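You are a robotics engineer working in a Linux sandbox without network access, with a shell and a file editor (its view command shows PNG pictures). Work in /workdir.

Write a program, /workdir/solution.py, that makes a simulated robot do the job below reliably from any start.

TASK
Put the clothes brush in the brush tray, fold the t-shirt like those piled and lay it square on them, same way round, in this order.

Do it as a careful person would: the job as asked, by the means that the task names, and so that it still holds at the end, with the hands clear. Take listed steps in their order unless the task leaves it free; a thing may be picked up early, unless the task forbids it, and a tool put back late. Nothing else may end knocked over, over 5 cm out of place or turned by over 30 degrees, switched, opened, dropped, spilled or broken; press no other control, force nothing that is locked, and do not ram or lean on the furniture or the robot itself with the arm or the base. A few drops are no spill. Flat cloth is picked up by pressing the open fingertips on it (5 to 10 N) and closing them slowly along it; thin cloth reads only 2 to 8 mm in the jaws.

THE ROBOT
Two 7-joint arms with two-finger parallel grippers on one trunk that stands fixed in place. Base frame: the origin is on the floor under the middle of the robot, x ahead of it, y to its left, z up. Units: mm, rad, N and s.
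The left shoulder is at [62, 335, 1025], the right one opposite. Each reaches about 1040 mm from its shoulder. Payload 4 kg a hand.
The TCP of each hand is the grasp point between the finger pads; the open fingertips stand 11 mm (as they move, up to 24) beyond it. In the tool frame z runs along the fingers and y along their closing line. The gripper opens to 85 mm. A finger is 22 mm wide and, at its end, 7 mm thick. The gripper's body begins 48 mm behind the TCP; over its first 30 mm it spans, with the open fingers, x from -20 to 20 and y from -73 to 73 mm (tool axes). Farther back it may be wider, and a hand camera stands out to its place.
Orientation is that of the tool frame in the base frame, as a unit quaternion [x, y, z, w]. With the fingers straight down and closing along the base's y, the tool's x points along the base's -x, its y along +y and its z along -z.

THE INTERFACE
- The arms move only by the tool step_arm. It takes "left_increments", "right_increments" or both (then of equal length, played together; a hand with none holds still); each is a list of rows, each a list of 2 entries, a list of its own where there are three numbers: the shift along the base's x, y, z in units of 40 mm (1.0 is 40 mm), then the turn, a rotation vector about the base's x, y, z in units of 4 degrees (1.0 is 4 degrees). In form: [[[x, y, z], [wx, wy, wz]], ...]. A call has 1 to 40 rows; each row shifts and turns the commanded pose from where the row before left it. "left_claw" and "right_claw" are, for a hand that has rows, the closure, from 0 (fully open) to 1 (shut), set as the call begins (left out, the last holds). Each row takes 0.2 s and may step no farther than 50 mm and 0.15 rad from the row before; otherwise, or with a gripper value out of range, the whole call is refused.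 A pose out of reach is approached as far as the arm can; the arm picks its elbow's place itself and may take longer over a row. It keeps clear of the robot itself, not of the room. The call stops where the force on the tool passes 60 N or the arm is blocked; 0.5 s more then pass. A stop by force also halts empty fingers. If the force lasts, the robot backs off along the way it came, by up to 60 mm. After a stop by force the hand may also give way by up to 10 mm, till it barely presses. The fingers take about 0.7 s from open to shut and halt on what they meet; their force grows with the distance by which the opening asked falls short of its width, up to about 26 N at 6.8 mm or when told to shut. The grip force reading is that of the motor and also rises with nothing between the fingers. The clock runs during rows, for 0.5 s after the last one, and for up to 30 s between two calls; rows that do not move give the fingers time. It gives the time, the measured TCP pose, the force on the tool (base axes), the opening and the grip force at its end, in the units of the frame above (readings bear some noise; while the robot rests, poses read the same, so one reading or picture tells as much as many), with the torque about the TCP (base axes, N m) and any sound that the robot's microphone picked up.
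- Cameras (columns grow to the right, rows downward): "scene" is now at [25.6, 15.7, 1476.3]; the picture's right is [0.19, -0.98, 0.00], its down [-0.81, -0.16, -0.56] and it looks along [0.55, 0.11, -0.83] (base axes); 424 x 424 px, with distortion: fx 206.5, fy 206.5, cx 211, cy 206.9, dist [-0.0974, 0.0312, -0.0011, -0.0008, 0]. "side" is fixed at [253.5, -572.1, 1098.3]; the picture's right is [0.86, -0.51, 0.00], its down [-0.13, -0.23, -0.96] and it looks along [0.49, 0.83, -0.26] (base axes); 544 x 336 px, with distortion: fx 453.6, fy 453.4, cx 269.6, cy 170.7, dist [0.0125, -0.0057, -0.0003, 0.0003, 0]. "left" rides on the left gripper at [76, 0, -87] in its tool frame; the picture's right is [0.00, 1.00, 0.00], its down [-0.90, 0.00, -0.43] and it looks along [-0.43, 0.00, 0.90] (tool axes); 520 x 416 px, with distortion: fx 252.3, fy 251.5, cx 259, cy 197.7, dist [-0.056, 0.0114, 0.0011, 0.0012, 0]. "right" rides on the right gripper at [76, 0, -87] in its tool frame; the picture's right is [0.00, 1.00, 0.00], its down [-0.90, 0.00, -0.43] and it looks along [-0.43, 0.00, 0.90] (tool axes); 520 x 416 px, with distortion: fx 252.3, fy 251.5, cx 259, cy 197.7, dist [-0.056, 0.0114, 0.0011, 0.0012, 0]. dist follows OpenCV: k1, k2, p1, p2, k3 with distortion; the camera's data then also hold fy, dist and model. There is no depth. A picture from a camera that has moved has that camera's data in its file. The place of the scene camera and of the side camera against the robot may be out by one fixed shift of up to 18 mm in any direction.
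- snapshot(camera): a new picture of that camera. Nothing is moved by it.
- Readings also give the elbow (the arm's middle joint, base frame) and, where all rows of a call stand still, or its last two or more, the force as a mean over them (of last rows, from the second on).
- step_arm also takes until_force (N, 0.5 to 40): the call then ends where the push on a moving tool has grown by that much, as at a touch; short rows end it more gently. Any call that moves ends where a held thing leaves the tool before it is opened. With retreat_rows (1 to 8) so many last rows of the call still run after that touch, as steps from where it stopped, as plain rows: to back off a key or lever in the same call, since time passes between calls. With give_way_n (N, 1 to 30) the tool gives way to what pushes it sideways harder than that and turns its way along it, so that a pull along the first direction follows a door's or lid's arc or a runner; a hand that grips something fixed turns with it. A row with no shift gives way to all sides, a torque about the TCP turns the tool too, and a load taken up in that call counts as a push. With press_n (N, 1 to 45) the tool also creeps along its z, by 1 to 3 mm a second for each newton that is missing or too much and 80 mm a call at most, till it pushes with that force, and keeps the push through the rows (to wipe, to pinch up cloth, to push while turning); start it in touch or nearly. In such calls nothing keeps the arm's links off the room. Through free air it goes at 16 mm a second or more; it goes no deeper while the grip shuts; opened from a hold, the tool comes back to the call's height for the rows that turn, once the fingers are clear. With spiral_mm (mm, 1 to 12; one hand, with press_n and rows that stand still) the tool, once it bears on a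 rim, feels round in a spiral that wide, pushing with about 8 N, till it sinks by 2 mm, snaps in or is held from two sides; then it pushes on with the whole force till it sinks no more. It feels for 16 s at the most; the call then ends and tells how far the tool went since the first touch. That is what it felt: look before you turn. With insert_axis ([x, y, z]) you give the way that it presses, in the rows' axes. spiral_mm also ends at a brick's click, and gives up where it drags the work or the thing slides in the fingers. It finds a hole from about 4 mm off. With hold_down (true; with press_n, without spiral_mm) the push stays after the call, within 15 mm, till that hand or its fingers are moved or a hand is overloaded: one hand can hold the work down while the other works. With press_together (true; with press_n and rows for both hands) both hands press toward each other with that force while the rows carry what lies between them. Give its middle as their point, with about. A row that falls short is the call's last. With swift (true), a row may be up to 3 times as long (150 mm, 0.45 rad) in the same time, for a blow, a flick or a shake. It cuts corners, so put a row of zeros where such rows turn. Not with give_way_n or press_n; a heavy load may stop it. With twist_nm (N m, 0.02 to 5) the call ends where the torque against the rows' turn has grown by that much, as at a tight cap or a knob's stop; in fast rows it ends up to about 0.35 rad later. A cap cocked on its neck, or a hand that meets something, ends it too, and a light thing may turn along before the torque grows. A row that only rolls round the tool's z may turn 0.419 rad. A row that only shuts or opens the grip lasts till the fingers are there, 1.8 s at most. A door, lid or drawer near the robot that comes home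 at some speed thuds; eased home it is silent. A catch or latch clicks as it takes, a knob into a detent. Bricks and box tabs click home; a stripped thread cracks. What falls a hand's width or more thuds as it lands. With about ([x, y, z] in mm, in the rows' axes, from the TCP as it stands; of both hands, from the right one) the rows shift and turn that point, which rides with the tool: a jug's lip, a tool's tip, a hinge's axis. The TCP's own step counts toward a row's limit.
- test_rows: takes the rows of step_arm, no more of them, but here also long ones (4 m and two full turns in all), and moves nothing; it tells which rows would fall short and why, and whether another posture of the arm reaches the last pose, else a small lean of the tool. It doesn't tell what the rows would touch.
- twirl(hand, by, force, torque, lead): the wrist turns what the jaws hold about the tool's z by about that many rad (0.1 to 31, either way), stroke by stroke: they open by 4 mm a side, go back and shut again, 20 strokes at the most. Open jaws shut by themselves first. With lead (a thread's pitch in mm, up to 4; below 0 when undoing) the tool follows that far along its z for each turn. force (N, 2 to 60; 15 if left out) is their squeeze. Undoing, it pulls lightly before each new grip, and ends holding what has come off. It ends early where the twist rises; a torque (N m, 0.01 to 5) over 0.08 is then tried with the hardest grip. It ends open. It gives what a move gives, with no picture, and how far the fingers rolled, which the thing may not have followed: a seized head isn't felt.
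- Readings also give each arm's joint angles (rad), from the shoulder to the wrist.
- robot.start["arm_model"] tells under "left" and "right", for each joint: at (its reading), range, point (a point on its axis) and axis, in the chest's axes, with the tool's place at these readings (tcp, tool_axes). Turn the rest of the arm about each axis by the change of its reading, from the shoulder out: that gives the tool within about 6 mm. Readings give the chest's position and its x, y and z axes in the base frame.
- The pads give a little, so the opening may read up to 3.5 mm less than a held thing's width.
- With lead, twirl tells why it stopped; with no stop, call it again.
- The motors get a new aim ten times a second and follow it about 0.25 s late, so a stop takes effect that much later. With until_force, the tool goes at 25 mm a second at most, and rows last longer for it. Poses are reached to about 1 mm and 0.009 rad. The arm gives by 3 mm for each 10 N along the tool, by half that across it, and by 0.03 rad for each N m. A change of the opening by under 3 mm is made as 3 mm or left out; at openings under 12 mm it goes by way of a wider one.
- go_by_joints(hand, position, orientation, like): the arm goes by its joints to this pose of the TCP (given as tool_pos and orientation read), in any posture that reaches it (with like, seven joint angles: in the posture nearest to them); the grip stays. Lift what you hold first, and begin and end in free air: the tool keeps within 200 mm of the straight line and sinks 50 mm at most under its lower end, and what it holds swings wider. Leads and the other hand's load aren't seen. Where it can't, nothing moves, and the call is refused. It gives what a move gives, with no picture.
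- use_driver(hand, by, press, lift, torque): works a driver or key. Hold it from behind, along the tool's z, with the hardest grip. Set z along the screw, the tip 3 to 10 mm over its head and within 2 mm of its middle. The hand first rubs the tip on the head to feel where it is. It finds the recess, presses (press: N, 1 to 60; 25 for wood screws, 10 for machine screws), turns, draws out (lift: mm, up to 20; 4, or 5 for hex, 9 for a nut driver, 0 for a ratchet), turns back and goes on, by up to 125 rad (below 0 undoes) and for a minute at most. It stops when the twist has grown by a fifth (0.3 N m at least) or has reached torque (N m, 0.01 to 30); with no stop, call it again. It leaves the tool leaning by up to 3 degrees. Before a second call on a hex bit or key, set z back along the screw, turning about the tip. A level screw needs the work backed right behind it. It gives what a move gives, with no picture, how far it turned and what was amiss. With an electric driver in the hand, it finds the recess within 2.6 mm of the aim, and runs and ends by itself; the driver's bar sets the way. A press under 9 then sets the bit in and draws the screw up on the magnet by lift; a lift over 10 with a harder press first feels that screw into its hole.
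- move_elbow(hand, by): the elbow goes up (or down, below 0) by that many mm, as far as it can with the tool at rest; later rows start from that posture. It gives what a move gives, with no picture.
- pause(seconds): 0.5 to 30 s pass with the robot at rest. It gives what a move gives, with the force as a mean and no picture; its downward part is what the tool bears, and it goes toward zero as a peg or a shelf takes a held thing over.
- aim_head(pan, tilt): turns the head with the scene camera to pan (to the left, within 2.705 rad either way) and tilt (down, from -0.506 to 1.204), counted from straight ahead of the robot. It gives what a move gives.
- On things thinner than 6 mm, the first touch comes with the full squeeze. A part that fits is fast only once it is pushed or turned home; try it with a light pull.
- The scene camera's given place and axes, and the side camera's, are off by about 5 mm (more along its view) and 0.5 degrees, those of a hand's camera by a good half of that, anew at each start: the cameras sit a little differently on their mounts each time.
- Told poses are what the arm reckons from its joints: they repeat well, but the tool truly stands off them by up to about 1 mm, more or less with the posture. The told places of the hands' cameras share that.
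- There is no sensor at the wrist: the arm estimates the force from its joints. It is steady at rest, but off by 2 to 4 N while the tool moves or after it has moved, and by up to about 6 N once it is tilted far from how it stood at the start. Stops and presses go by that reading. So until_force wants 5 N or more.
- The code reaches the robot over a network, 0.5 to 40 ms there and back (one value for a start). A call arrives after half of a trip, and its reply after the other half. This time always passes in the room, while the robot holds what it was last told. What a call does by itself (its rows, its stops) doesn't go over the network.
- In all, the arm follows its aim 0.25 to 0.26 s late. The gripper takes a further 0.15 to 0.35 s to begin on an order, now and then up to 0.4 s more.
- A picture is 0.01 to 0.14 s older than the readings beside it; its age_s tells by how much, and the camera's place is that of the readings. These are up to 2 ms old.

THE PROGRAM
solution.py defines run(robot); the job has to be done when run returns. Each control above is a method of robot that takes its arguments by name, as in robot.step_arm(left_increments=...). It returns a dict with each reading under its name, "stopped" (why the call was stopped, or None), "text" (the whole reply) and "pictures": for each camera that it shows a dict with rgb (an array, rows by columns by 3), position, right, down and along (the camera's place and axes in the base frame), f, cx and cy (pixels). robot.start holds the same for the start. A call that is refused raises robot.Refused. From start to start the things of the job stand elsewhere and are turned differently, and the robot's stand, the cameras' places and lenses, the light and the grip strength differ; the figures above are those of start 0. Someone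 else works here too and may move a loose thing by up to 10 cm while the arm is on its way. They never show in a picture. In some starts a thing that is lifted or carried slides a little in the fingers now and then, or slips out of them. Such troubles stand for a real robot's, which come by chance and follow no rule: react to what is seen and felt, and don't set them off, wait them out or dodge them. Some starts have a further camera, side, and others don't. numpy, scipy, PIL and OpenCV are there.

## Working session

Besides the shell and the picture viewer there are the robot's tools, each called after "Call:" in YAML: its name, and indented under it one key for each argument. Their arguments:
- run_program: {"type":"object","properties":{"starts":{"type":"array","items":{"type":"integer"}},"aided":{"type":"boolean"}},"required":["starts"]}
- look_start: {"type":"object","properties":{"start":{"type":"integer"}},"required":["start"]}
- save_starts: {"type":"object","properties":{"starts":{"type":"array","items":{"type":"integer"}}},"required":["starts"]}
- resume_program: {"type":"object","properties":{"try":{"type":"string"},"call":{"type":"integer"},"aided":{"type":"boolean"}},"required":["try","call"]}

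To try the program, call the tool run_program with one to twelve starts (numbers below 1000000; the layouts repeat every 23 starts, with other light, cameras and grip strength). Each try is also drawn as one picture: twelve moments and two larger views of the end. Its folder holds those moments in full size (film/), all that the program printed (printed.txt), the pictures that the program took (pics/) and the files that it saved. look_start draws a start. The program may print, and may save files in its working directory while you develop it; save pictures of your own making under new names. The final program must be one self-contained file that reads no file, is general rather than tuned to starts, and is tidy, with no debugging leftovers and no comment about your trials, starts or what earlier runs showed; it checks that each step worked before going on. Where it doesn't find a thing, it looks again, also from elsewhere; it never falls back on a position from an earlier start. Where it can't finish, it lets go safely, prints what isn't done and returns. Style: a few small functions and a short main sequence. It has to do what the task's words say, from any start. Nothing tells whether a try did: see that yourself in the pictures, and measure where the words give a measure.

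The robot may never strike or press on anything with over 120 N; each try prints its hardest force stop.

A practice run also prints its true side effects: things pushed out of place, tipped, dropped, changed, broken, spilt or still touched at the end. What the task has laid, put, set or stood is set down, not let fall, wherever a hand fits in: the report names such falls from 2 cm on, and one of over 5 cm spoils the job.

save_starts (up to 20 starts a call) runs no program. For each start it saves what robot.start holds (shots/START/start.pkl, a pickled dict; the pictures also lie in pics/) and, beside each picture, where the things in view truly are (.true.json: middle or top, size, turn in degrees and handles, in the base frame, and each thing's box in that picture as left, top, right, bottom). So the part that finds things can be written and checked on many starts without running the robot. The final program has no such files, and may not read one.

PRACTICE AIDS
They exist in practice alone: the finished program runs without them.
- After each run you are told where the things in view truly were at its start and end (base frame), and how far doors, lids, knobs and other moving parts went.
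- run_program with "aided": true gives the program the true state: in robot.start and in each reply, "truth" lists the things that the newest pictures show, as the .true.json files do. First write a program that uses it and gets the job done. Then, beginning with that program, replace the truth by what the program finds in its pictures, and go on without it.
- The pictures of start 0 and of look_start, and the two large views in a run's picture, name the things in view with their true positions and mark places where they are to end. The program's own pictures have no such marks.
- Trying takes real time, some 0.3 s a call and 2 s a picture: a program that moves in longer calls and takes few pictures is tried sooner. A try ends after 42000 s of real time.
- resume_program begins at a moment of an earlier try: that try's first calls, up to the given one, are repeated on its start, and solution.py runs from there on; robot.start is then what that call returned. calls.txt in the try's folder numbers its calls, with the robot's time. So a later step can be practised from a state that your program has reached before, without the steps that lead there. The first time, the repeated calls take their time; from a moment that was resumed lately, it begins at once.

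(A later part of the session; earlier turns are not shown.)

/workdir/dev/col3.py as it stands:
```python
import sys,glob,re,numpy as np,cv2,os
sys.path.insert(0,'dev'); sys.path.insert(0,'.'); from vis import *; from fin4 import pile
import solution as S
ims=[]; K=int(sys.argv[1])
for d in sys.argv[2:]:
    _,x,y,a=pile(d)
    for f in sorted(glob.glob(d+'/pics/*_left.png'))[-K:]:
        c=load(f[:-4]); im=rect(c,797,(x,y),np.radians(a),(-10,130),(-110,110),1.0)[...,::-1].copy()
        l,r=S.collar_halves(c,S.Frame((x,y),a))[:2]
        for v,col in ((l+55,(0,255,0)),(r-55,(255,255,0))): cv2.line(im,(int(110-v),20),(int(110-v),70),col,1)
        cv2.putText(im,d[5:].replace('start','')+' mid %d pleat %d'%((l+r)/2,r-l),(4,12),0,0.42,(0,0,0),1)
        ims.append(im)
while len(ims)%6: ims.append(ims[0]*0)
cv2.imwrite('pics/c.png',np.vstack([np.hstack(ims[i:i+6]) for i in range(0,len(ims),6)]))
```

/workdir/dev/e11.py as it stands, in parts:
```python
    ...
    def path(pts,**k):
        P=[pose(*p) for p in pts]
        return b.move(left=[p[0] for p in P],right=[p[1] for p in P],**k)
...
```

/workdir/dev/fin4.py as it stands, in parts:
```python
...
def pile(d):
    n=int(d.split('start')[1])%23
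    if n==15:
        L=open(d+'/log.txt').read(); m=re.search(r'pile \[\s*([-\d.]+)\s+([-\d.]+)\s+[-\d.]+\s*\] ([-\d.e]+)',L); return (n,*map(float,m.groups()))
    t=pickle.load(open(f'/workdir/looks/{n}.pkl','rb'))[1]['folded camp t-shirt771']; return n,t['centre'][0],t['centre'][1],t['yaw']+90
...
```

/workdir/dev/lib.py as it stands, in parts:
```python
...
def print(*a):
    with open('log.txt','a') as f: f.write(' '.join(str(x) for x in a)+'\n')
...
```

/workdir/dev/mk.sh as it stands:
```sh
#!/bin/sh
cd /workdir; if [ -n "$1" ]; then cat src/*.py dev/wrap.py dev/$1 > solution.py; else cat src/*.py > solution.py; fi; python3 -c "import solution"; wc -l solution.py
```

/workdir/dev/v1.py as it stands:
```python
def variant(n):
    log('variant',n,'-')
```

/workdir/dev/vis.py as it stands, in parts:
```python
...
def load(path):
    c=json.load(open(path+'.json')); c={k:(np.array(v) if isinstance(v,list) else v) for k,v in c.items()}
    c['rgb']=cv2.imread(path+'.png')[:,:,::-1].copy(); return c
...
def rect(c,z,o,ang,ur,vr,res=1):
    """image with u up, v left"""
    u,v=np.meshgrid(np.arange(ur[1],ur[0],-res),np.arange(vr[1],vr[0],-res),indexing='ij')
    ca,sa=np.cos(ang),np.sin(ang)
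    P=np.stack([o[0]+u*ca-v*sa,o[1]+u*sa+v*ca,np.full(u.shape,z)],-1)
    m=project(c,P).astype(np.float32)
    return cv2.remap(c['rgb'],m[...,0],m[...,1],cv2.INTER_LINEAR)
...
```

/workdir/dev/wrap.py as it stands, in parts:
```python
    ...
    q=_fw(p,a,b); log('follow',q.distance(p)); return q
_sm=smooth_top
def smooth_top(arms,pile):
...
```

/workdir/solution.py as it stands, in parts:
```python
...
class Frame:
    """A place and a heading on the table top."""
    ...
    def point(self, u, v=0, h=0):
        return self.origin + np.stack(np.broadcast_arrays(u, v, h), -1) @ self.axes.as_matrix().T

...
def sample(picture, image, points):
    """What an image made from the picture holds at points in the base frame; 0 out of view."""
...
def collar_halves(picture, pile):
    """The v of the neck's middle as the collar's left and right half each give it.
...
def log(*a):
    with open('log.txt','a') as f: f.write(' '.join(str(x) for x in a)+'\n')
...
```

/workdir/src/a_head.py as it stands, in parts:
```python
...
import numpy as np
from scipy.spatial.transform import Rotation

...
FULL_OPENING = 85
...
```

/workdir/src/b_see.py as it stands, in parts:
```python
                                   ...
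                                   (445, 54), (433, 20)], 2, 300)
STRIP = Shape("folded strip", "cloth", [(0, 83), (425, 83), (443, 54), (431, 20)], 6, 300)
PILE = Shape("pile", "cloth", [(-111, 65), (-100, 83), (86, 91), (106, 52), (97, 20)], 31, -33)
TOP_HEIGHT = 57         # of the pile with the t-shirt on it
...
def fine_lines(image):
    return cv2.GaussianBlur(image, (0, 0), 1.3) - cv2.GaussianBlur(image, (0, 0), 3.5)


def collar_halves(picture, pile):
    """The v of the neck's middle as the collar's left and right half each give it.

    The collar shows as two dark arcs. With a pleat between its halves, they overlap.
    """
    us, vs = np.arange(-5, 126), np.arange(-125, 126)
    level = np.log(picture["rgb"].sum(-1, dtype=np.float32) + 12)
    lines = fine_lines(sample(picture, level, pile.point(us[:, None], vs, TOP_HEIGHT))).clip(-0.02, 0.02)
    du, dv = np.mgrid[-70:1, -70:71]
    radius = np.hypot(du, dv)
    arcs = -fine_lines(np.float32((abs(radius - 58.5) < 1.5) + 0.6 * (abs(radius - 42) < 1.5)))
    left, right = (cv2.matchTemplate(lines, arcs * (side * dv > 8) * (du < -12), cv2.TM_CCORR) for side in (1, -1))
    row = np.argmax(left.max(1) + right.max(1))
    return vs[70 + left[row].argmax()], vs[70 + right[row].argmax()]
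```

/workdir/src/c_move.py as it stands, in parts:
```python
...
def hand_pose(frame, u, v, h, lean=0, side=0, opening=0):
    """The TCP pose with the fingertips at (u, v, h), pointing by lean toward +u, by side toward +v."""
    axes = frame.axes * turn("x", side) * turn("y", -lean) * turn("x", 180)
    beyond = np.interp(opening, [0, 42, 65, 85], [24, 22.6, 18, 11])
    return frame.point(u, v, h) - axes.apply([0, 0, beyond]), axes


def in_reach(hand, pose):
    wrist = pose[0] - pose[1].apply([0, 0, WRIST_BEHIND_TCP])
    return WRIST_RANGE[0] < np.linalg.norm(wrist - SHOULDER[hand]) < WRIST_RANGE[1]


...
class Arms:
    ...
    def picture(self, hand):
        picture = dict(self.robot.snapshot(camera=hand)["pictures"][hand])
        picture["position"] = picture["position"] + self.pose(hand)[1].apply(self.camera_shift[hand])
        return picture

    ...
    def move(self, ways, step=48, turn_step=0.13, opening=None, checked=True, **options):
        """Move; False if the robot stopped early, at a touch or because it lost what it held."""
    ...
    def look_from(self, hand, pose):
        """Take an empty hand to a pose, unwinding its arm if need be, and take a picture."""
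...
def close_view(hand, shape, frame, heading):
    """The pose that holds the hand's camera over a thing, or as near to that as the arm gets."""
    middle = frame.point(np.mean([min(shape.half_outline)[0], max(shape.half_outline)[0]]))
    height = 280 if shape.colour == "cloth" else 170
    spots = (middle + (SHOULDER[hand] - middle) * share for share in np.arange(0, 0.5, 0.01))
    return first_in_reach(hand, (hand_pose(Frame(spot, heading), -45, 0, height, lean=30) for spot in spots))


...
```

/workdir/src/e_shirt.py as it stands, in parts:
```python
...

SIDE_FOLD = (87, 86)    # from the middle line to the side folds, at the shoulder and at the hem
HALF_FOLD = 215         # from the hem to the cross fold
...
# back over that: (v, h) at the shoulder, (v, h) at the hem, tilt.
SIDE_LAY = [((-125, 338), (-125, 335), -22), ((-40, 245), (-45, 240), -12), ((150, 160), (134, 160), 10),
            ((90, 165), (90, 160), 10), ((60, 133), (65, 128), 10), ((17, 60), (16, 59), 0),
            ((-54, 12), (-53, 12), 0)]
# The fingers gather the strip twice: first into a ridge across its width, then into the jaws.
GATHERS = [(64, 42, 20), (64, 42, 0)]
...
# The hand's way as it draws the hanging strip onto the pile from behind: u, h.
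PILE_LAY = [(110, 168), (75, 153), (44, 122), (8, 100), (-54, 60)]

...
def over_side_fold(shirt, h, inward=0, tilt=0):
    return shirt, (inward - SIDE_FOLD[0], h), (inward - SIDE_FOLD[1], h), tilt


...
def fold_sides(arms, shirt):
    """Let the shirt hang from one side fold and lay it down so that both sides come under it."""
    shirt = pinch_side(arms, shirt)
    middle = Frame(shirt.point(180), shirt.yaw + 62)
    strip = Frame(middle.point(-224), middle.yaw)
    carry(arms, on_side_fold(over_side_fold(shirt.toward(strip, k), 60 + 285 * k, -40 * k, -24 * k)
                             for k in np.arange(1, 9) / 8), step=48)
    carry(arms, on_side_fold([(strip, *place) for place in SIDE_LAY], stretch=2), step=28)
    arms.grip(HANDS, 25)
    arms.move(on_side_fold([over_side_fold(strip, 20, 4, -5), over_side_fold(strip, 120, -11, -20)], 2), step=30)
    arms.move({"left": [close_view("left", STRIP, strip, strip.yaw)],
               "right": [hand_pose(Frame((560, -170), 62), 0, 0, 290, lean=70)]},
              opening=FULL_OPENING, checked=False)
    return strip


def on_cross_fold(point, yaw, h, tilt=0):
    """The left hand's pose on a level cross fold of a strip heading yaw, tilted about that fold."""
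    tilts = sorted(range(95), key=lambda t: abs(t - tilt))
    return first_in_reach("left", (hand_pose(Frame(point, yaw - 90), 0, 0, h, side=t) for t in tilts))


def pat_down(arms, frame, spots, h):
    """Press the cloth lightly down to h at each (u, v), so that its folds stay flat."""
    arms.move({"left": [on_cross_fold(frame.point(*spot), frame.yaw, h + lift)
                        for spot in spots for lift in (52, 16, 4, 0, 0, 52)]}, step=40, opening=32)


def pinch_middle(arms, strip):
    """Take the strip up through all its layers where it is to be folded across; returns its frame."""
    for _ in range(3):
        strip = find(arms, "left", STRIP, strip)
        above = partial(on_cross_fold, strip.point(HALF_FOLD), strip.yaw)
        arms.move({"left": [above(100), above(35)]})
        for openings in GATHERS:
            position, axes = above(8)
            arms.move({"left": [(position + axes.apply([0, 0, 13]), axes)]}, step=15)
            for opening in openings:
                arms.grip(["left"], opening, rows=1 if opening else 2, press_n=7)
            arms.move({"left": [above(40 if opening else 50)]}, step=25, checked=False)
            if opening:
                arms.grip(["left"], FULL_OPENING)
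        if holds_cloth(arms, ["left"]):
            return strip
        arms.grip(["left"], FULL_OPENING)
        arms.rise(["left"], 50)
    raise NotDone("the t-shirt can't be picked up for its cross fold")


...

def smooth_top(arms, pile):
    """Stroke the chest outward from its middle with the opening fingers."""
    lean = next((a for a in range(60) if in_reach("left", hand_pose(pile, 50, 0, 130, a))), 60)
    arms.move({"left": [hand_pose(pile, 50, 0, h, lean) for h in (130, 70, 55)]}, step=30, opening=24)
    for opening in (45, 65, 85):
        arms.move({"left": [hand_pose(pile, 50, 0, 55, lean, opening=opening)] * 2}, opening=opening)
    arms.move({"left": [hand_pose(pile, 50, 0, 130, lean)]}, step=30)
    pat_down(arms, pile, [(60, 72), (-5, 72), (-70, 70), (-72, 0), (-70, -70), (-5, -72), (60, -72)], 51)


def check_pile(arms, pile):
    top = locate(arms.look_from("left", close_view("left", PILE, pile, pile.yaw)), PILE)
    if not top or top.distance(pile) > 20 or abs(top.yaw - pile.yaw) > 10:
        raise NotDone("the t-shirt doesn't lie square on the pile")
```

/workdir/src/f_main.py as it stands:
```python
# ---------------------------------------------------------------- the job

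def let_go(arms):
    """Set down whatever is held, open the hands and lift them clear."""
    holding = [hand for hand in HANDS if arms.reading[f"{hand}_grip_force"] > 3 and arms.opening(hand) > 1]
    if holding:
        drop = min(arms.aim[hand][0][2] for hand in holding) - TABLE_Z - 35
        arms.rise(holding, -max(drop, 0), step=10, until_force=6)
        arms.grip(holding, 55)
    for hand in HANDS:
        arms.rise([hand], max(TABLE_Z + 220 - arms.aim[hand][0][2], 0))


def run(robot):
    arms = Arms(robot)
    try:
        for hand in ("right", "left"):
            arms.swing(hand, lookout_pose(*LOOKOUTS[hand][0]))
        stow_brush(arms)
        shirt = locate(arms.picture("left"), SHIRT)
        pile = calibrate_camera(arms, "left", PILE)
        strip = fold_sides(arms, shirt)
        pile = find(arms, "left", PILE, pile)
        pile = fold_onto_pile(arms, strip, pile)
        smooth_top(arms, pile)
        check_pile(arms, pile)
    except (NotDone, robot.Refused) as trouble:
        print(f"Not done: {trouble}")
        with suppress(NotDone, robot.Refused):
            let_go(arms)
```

View /workdir/pics/c.png

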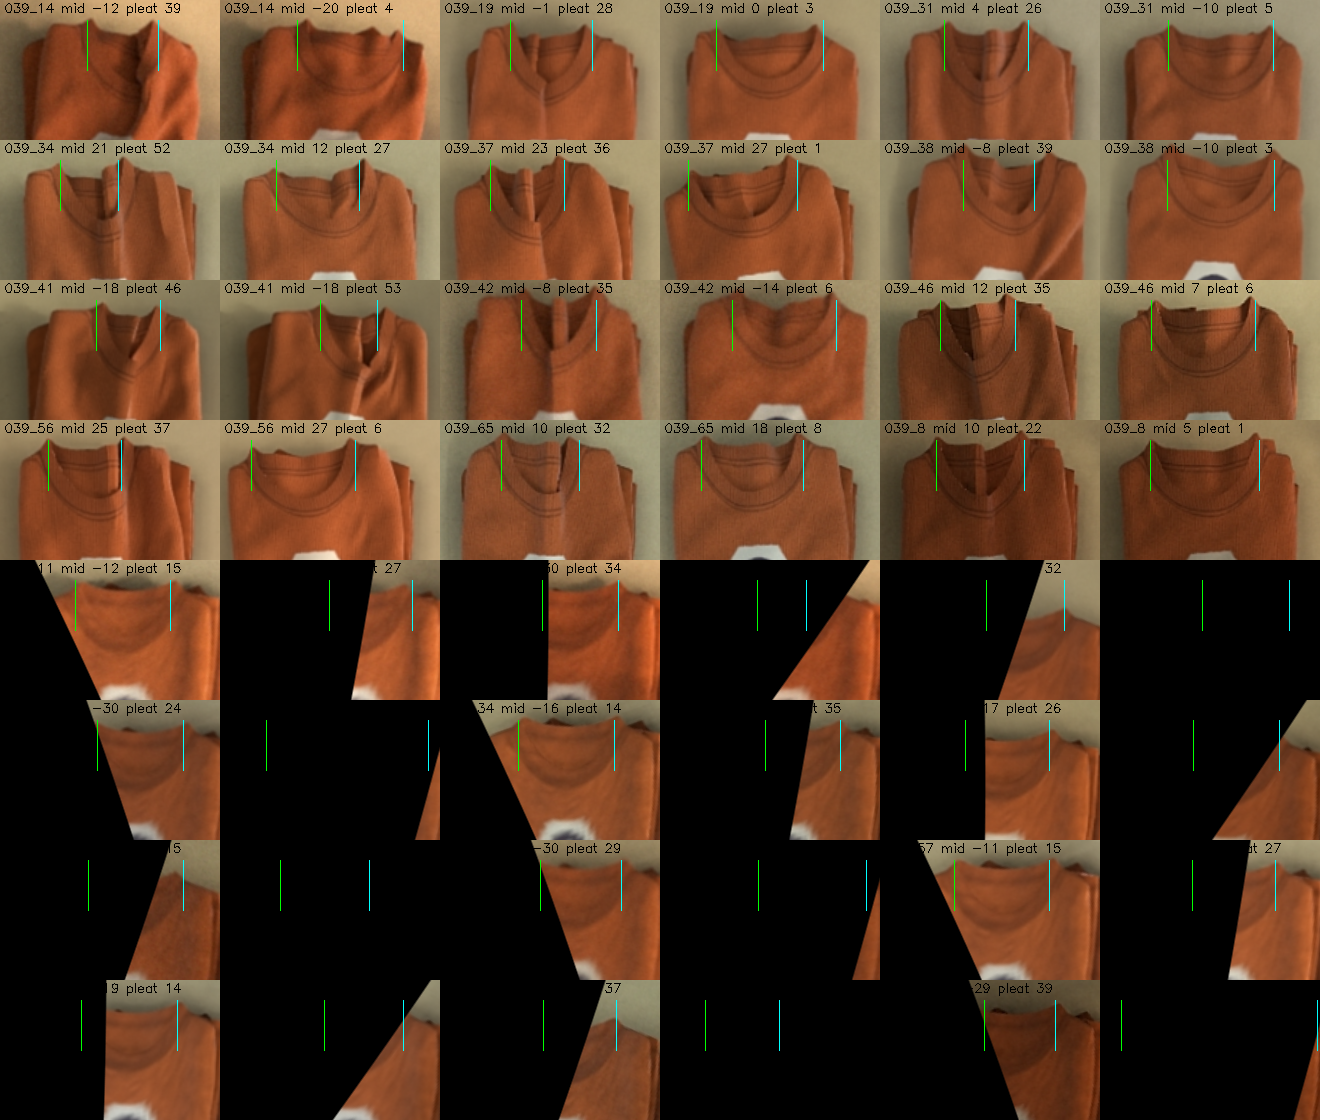

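```bash
cd /workdir && cat > dev/col4.py <<'E'
import sys,glob,re,numpy as np,cv2,os,itertools
sys.path.insert(0,'dev'); sys.path.insert(0,'.'); from vis import *; from fin4 import pile
import solution as S
D=[]
for d in sorted(glob.glob('runs/0[23][0-9]_start*')):
    if not os.path.exists(d+'/log.txt'): continue
    L=open(d+'/log.txt').read()
    if 'FINAL' not in L: continue
    m=re.findall(r"'neck', \[(-?\d+), (-?\d+), (-?\d+)\]",L)
    if not m: continue
    u,v,h=map(int,m[-1])
    try: _,x,y,a=pile(d)
    except Exception: continue
    c=load(sorted(glob.glob(d+'/pics/*_left.png'))[-1][:-4]); P=S.Frame((x,y),a)
    us, vs = np.arange(-5, 126), np.arange(-125, 126)
    level = np.log(c["rgb"].sum(-1, dtype=np.float32) + 12)
    D.append((d,v,S.sample(c, level, P.point(us[:, None], vs, 57))))
print(len(D)); open('/tmp/full.txt','w').write(' '.join(d[0] for d in D))
du, dv = np.mgrid[-70:1, -70:71]; radius = np.hypot(du, dv)
for s2,clip,w in itertools.product((2.5,3.5,5),(0.006,0.012,0.02),(0.6,1.0)):
    fl=lambda im: cv2.GaussianBlur(im,(0,0),1.3)-cv2.GaussianBlur(im,(0,0),s2)
    arcs=-fl(np.float32((abs(radius - 58.5) < 1.5) + w * (abs(np.hypot(du,dv*1.11) - 43.7) < 1.5)))
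    R=[]
    for d,v,im in D:
        lines=fl(im).clip(-clip,clip)
        left, right = (cv2.matchTemplate(lines, arcs * (side * dv > 8) * (du < -12), cv2.TM_CCORR) for side in (1, -1))
        row = np.argmax(left.max(1) + right.max(1)); l,r=vs[70 + left[row].argmax()], vs[70 + right[row].argmax()]
        R.append(((l+r)/2-v,r-l))
    R=np.array(R); print(s2,clip,w,'rms',R[:,0].std().round(1),'max',abs(R[:,0]).max(),'pleat pct',np.percentile(R[:,1],[0,10,50,75,90,100]),(R[:,1]>14).sum())
E
python3 dev/col4.py
```

```text
46
2.5 0.006 0.6 rms 7.2 max 23.5 pleat pct [-7.    0.    4.   10.75 14.5  37.  ] 5
2.5 0.006 1.0 rms 6.9 max 23.5 pleat pct [-7.   -1.    4.    9.75 14.5  34.  ] 5
2.5 0.012 0.6 rms 7.2 max 23.5 pleat pct [-8.    0.    4.   10.75 14.5  37.  ] 5
2.5 0.012 1.0 rms 6.9 max 23.0 pleat pct [-8.   -0.5   4.    9.75 14.   34.  ] 5
2.5 0.02 0.6 rms 6.3 max 14.5 pleat pct [-8.    0.    4.   10.75 25.   51.  ] 6
2.5 0.02 1.0 rms 6.9 max 23.0 pleat pct [-8.   -2.    4.    9.75 14.5  34.  ] 5
3.5 0.006 0.6 rms 6.9 max 23.5 pleat pct [-8.   0.5  6.  11.  13.5 34. ] 4
3.5 0.006 1.0 rms 6.8 max 23.0 pleat pct [-8.    0.    4.    9.75 14.   35.  ] 4
3.5 0.012 0.6 rms 6.9 max 23.0 pleat pct [-8.   0.5  4.  11.  13.5 35. ] 4
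3.5 0.012 1.0 rms 6.8 max 23.0 pleat pct [-8.    0.    4.    9.75 13.5  35.  ] 4
3.5 0.02 0.6 rms 6.8 max 23.0 pleat pct [-8.  1.  4. 11. 14. 35.] 4
3.5 0.02 1.0 rms 6.9 max 23.0 pleat pct [-8.    0.    4.    9.75 13.5  35.  ] 4
5 0.006 0.6 rms 6.9 max 22.0 pleat pct [ 0.   2.   7.  12.  16.5 35. ] 7
5 0.006 1.0 rms 6.6 max 23.0 pleat pct [ 0.    1.5   6.5  11.75 13.5  35.  ] 4
5 0.012 0.6 rms 6.5 max 22.0 pleat pct [ 0.   1.5  6.  12.  16.  35. ] 6
5 0.012 1.0 rms 6.6 max 23.0 pleat pct [ 0.    1.5   6.   11.75 14.   35.  ] 4
5 0.02 0.6 rms 6.7 max 22.0 pleat pct [ 0.   2.   6.  12.  18.5 35. ] 6
5 0.02 1.0 rms 6.7 max 23.0 pleat pct [ 0.    1.    6.   11.75 14.   29.  ] 4
```

```bash
cd /workdir && python3 - <<'E'
s=open('src/b_see.py').read()
s=s.replace('''    radius = np.hypot(du, dv)
    arcs = -fine_lines(np.float32((abs(radius - 58.5) < 1.5) + 0.6 * (abs(radius - 42) < 1.5)))
''','''    seam, edge = abs(np.hypot(du, dv) - 58.5) < 1.5, abs(np.hypot(du, 1.11 * dv) - 43.7) < 1.5
    arcs = -fine_lines(np.float32(seam | edge))
''').replace('clip(-0.02, 0.02)','clip(-0.01, 0.01)')
open('src/b_see.py','w').write(s)
E
dev/mk.sh v1.py; python3 dev/col3.py 1 $(cat /tmp/full.txt)
```

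```text
618 solution.py
```

View /workdir/pics/c.png

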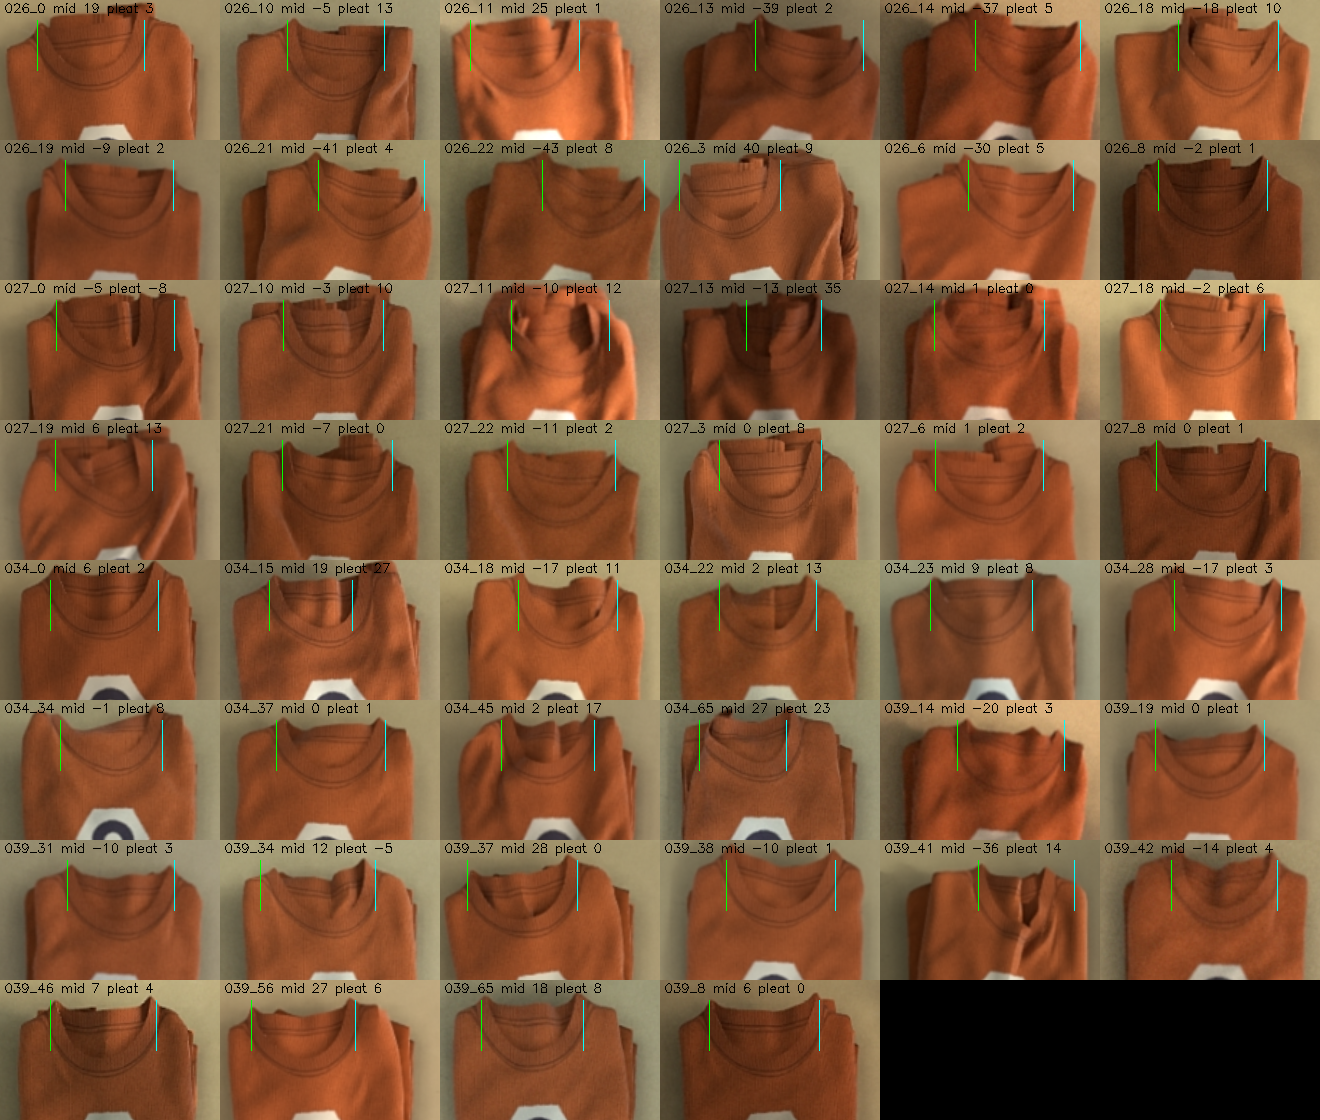

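```bash
cd /workdir && cat > dev/col5.py <<'E'
import sys,glob,re,numpy as np,cv2,os
sys.path.insert(0,'dev'); sys.path.insert(0,'.'); from vis import *; from fin4 import pile
import solution as S
ims=[]
for d in sorted(glob.glob('runs/039_start*'))+sorted(glob.glob('runs/034_start*'))+sorted(glob.glob('runs/027_start*'))[:2]:
    if 'FINAL' not in open(d+'/log.txt').read(): continue
    _,x,y,a=pile(d)
    for f in sorted(glob.glob(d+'/pics/*_left.png'))[-2:]:
        c=load(f[:-4]); im=rect(c,797,(x,y),np.radians(a),(-10,130),(-110,110),1.0)[...,::-1].copy()
        P=S.Frame((x,y),a); l,r=S.collar_halves(c,P)[:2]; mid=(l+r)/2
        us, vs = np.arange(-5, 126), np.arange(-125, 126)
        level = np.log(c["rgb"].sum(-1, dtype=np.float32) + 12)
        F=S.fine_lines(S.sample(c, level, P.point(us[:, None], vs, 57)))
        pr=cv2.GaussianBlur(abs(cv2.blur(F,(1,21))[30:80]).mean(0)[None],(0,0),4)[0]*(abs(vs-mid)<28)
        p=vs[pr.argmax()]
        for v,col in ((l+55,(0,255,0)),(r-55,(255,255,0)),(p,(255,0,0))): cv2.line(im,(int(110-v),20),(int(110-v),40),col,1)
        cv2.putText(im,d[5:].replace('start','')+' m %d o %d s %d'%(mid,r-l,pr.max()*1000),(4,12),0,0.45,(0,0,0),1)
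        ims.append(im)
while len(ims)%6: ims.append(ims[0]*0)
cv2.imwrite('pics/c.png',np.vstack([np.hstack(ims[i:i+6]) for i in range(0,len(ims),6)]))
E
python3 dev/col5.py
```

```text
(no output)
```

View /workdir/pics/c.png

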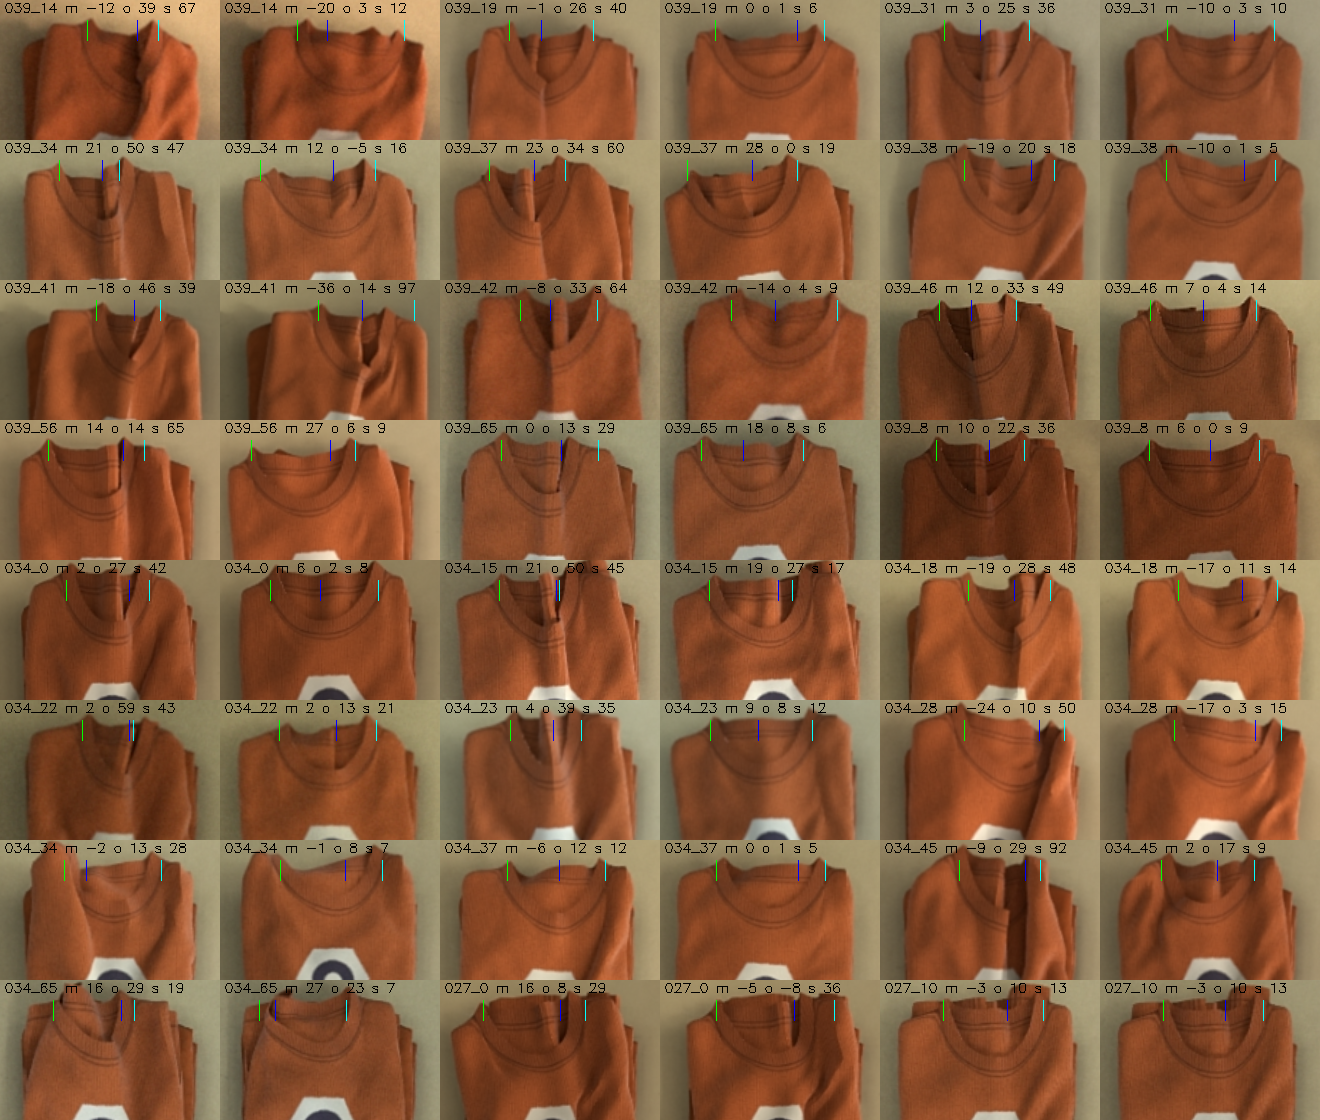

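```bash
cd /workdir && cp -r src src_bak2 && python3 - <<'E'
s=open('src/b_see.py').read()
s=s[:s.index('def collar_halves')]+'''def see_collar(picture, pile):
    """The v of the collar's middle on the pile, and that of a pleat running through it, or None.

    Each half of the collar shows as two dark arcs. A pleat makes the halves overlap and shows as a line.
    """
    us, vs = np.arange(-5, 126), np.arange(-125, 126)
    level = np.log(picture["rgb"].sum(-1, dtype=np.float32) + 12)
    lines = fine_lines(sample(picture, level, pile.point(us[:, None], vs, TOP_HEIGHT)))
    du, dv = np.mgrid[-70:1, -70:71]
    seam, edge = abs(np.hypot(du, dv) - 58.5) < 1.5, abs(np.hypot(du, 1.11 * dv) - 43.7) < 1.5
    arcs = -fine_lines(np.float32(seam | edge)) * (du < -12)
    fits = [cv2.matchTemplate(lines.clip(-0.01, 0.01), arcs * half, cv2.TM_CCORR) for half in (dv > 8, dv < -8)]
    row = sum(fit.max(1) for fit in fits).argmax()
    left, right = (vs[70 + fit[row].argmax()] for fit in fits)
    middle = (left + right) / 2
    lengthwise = gaussian_filter1d(abs(cv2.blur(lines, (1, 21))[30:80]).mean(0), 4) * (abs(vs - middle) < 28)
    if lengthwise.max() > 0.02:
        return middle, vs[lengthwise.argmax()]
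    return middle, middle if right - left > 12 else None


'''
open('src/b_see.py','w').write(s)
s=open('src/a_head.py').read().replace("from scipy.spatial","from scipy.ndimage import gaussian_filter1d\nfrom scipy.spatial")
open('src/a_head.py','w').write(s)
s=open('src/e_shirt.py').read()
s=s.replace("SIDE_FOLD = (87, 86) ","SIDE_FOLD = (91, 90) ")
a=s.index('SIDE_LAY = ['); b=s.index('# The fingers gather the strip')
s=s[:a]+'''SIDE_LAY = [((-125, 338), (-125, 335), -22), ((-40, 245), (-45, 240), -12), ((168, 160), (157, 160), 10),
            ((95, 165), (95, 160), 10), ((53, 133), (58, 128), 10), ((10, 60), (9, 59), 0),
            ((-61, 12), (-60, 12), 0)]
'''+s[b:]
s=s.replace("over_side_fold(strip, 20, 4, -5), over_side_fold(strip, 120, -11, -20)","over_side_fold(strip, 20, 1, -5), over_side_fold(strip, 120, -14, -20)")
s=s.replace("(-54, 60)]","(-51, 60)]")
a=s.index('def smooth_top'); b=s.index('def check_pile')
pa=s.index('def pat_down'); pb=s.index('def pinch_middle')
s=s[:pa]+s[pb:a]+'''def stroke_chest(arms, pile, v, shift, opening):
    """Set the fingertips lightly on the chest either side of v; open them fully while shifting sideways."""
    def pose(v, h, opening):
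        return hand_pose(pile, 50, v, h, lean, opening=opening)

    lean = next((a for a in range(60) if in_reach("left", hand_pose(pile, 65, v, 130, a))), 60)
    arms.move({"left": [pose(v, h, opening) for h in (130, 70, TOP_HEIGHT - 2)]}, step=30, opening=opening)
    for v, opening in np.linspace((v, opening), (v + shift, FULL_OPENING), 4)[1:]:
        arms.move({"left": [pose(v, TOP_HEIGHT - 2, opening)] * 2}, step=8, opening=opening)
    arms.move({"left": [pose(v, 130, opening)]}, step=30)


def smooth_top(arms, pile):
    """Stroke the top layer till it lies flat, with the collar in the middle."""
    for _ in range(6):
        middle, pleat = see_collar(arms.look_from("left", close_view("left", PILE, pile, pile.yaw)), pile)
        if pleat is not None:
            stroke_chest(arms, pile, pleat, -0.8 * middle, 30)
        elif abs(middle) > 6:
            stroke_chest(arms, pile, middle, -middle, FULL_OPENING)
        else:
            return


def pat_down(arms, pile):
    """Press the folded edges lightly down, so that they stay flat."""
    spots = [(60, 72), (-5, 72), (-70, 70), (-72, 0), (-70, -70), (-5, -72), (60, -72)]
    arms.move({"left": [on_cross_fold(pile.point(*spot), pile.yaw, TOP_HEIGHT + lift)
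                        for spot in spots for lift in (46, 10, -2, -6, -6, 46)]}, step=40, opening=32)


'''+s[b:]
open('src/e_shirt.py','w').write(s)
s=open('src/b_see.py').read().replace('[(0, 83), (425, 83), (443, 54), (431, 20)]','[(0, 89), (423, 89), (443, 54), (431, 20)]'); open('src/b_see.py','w').write(s)
s=open('src/f_main.py').read().replace("        smooth_top(arms, pile)\n","        smooth_top(arms, pile)\n        pat_down(arms, pile)\n"); open('src/f_main.py','w').write(s)
s=open('dev/wrap.py').read()
a=s.index('_sm=smooth_top'); b=s.index('def dry')
s=s[:a]+'''_sc=see_collar
def see_collar(p,f):
    r=_sc(p,f); log('COLLAR',r[0],r[1]); return r
'''+s[b:]
open('dev/wrap.py','w').write(s)
E
cat > dev/rep.sh <<'E'
#!/bin/sh
for d in "$@"; do echo "$d $(grep -h variant $d/log.txt | cut -d' ' -f3-) $(grep -h STRIP $d/log.txt | tail -1 | sed 's/ mid \[[^]]*\]//; s/, /,/g; s/ *STRIP //') pinch$(grep -h '^grip/pinch_middle' $d/log.txt | tail -1 | grep -o ' w[0-9][0-9.]*') $(cat $d/printed.txt)"; echo "      $(grep -h '^   truth' $d/log.txt | tail -1 | sed "s/, /,/g; s/[()']//g") $(grep -h COLLAR $d/log.txt | sed 's/COLLAR//; s/ None//' | tr '\n' ';') $(grep -h 'see pile' $d/log.txt | tail -1)"; done
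E
dev/mk.sh v1.py
```

```text
640 solution.py
```

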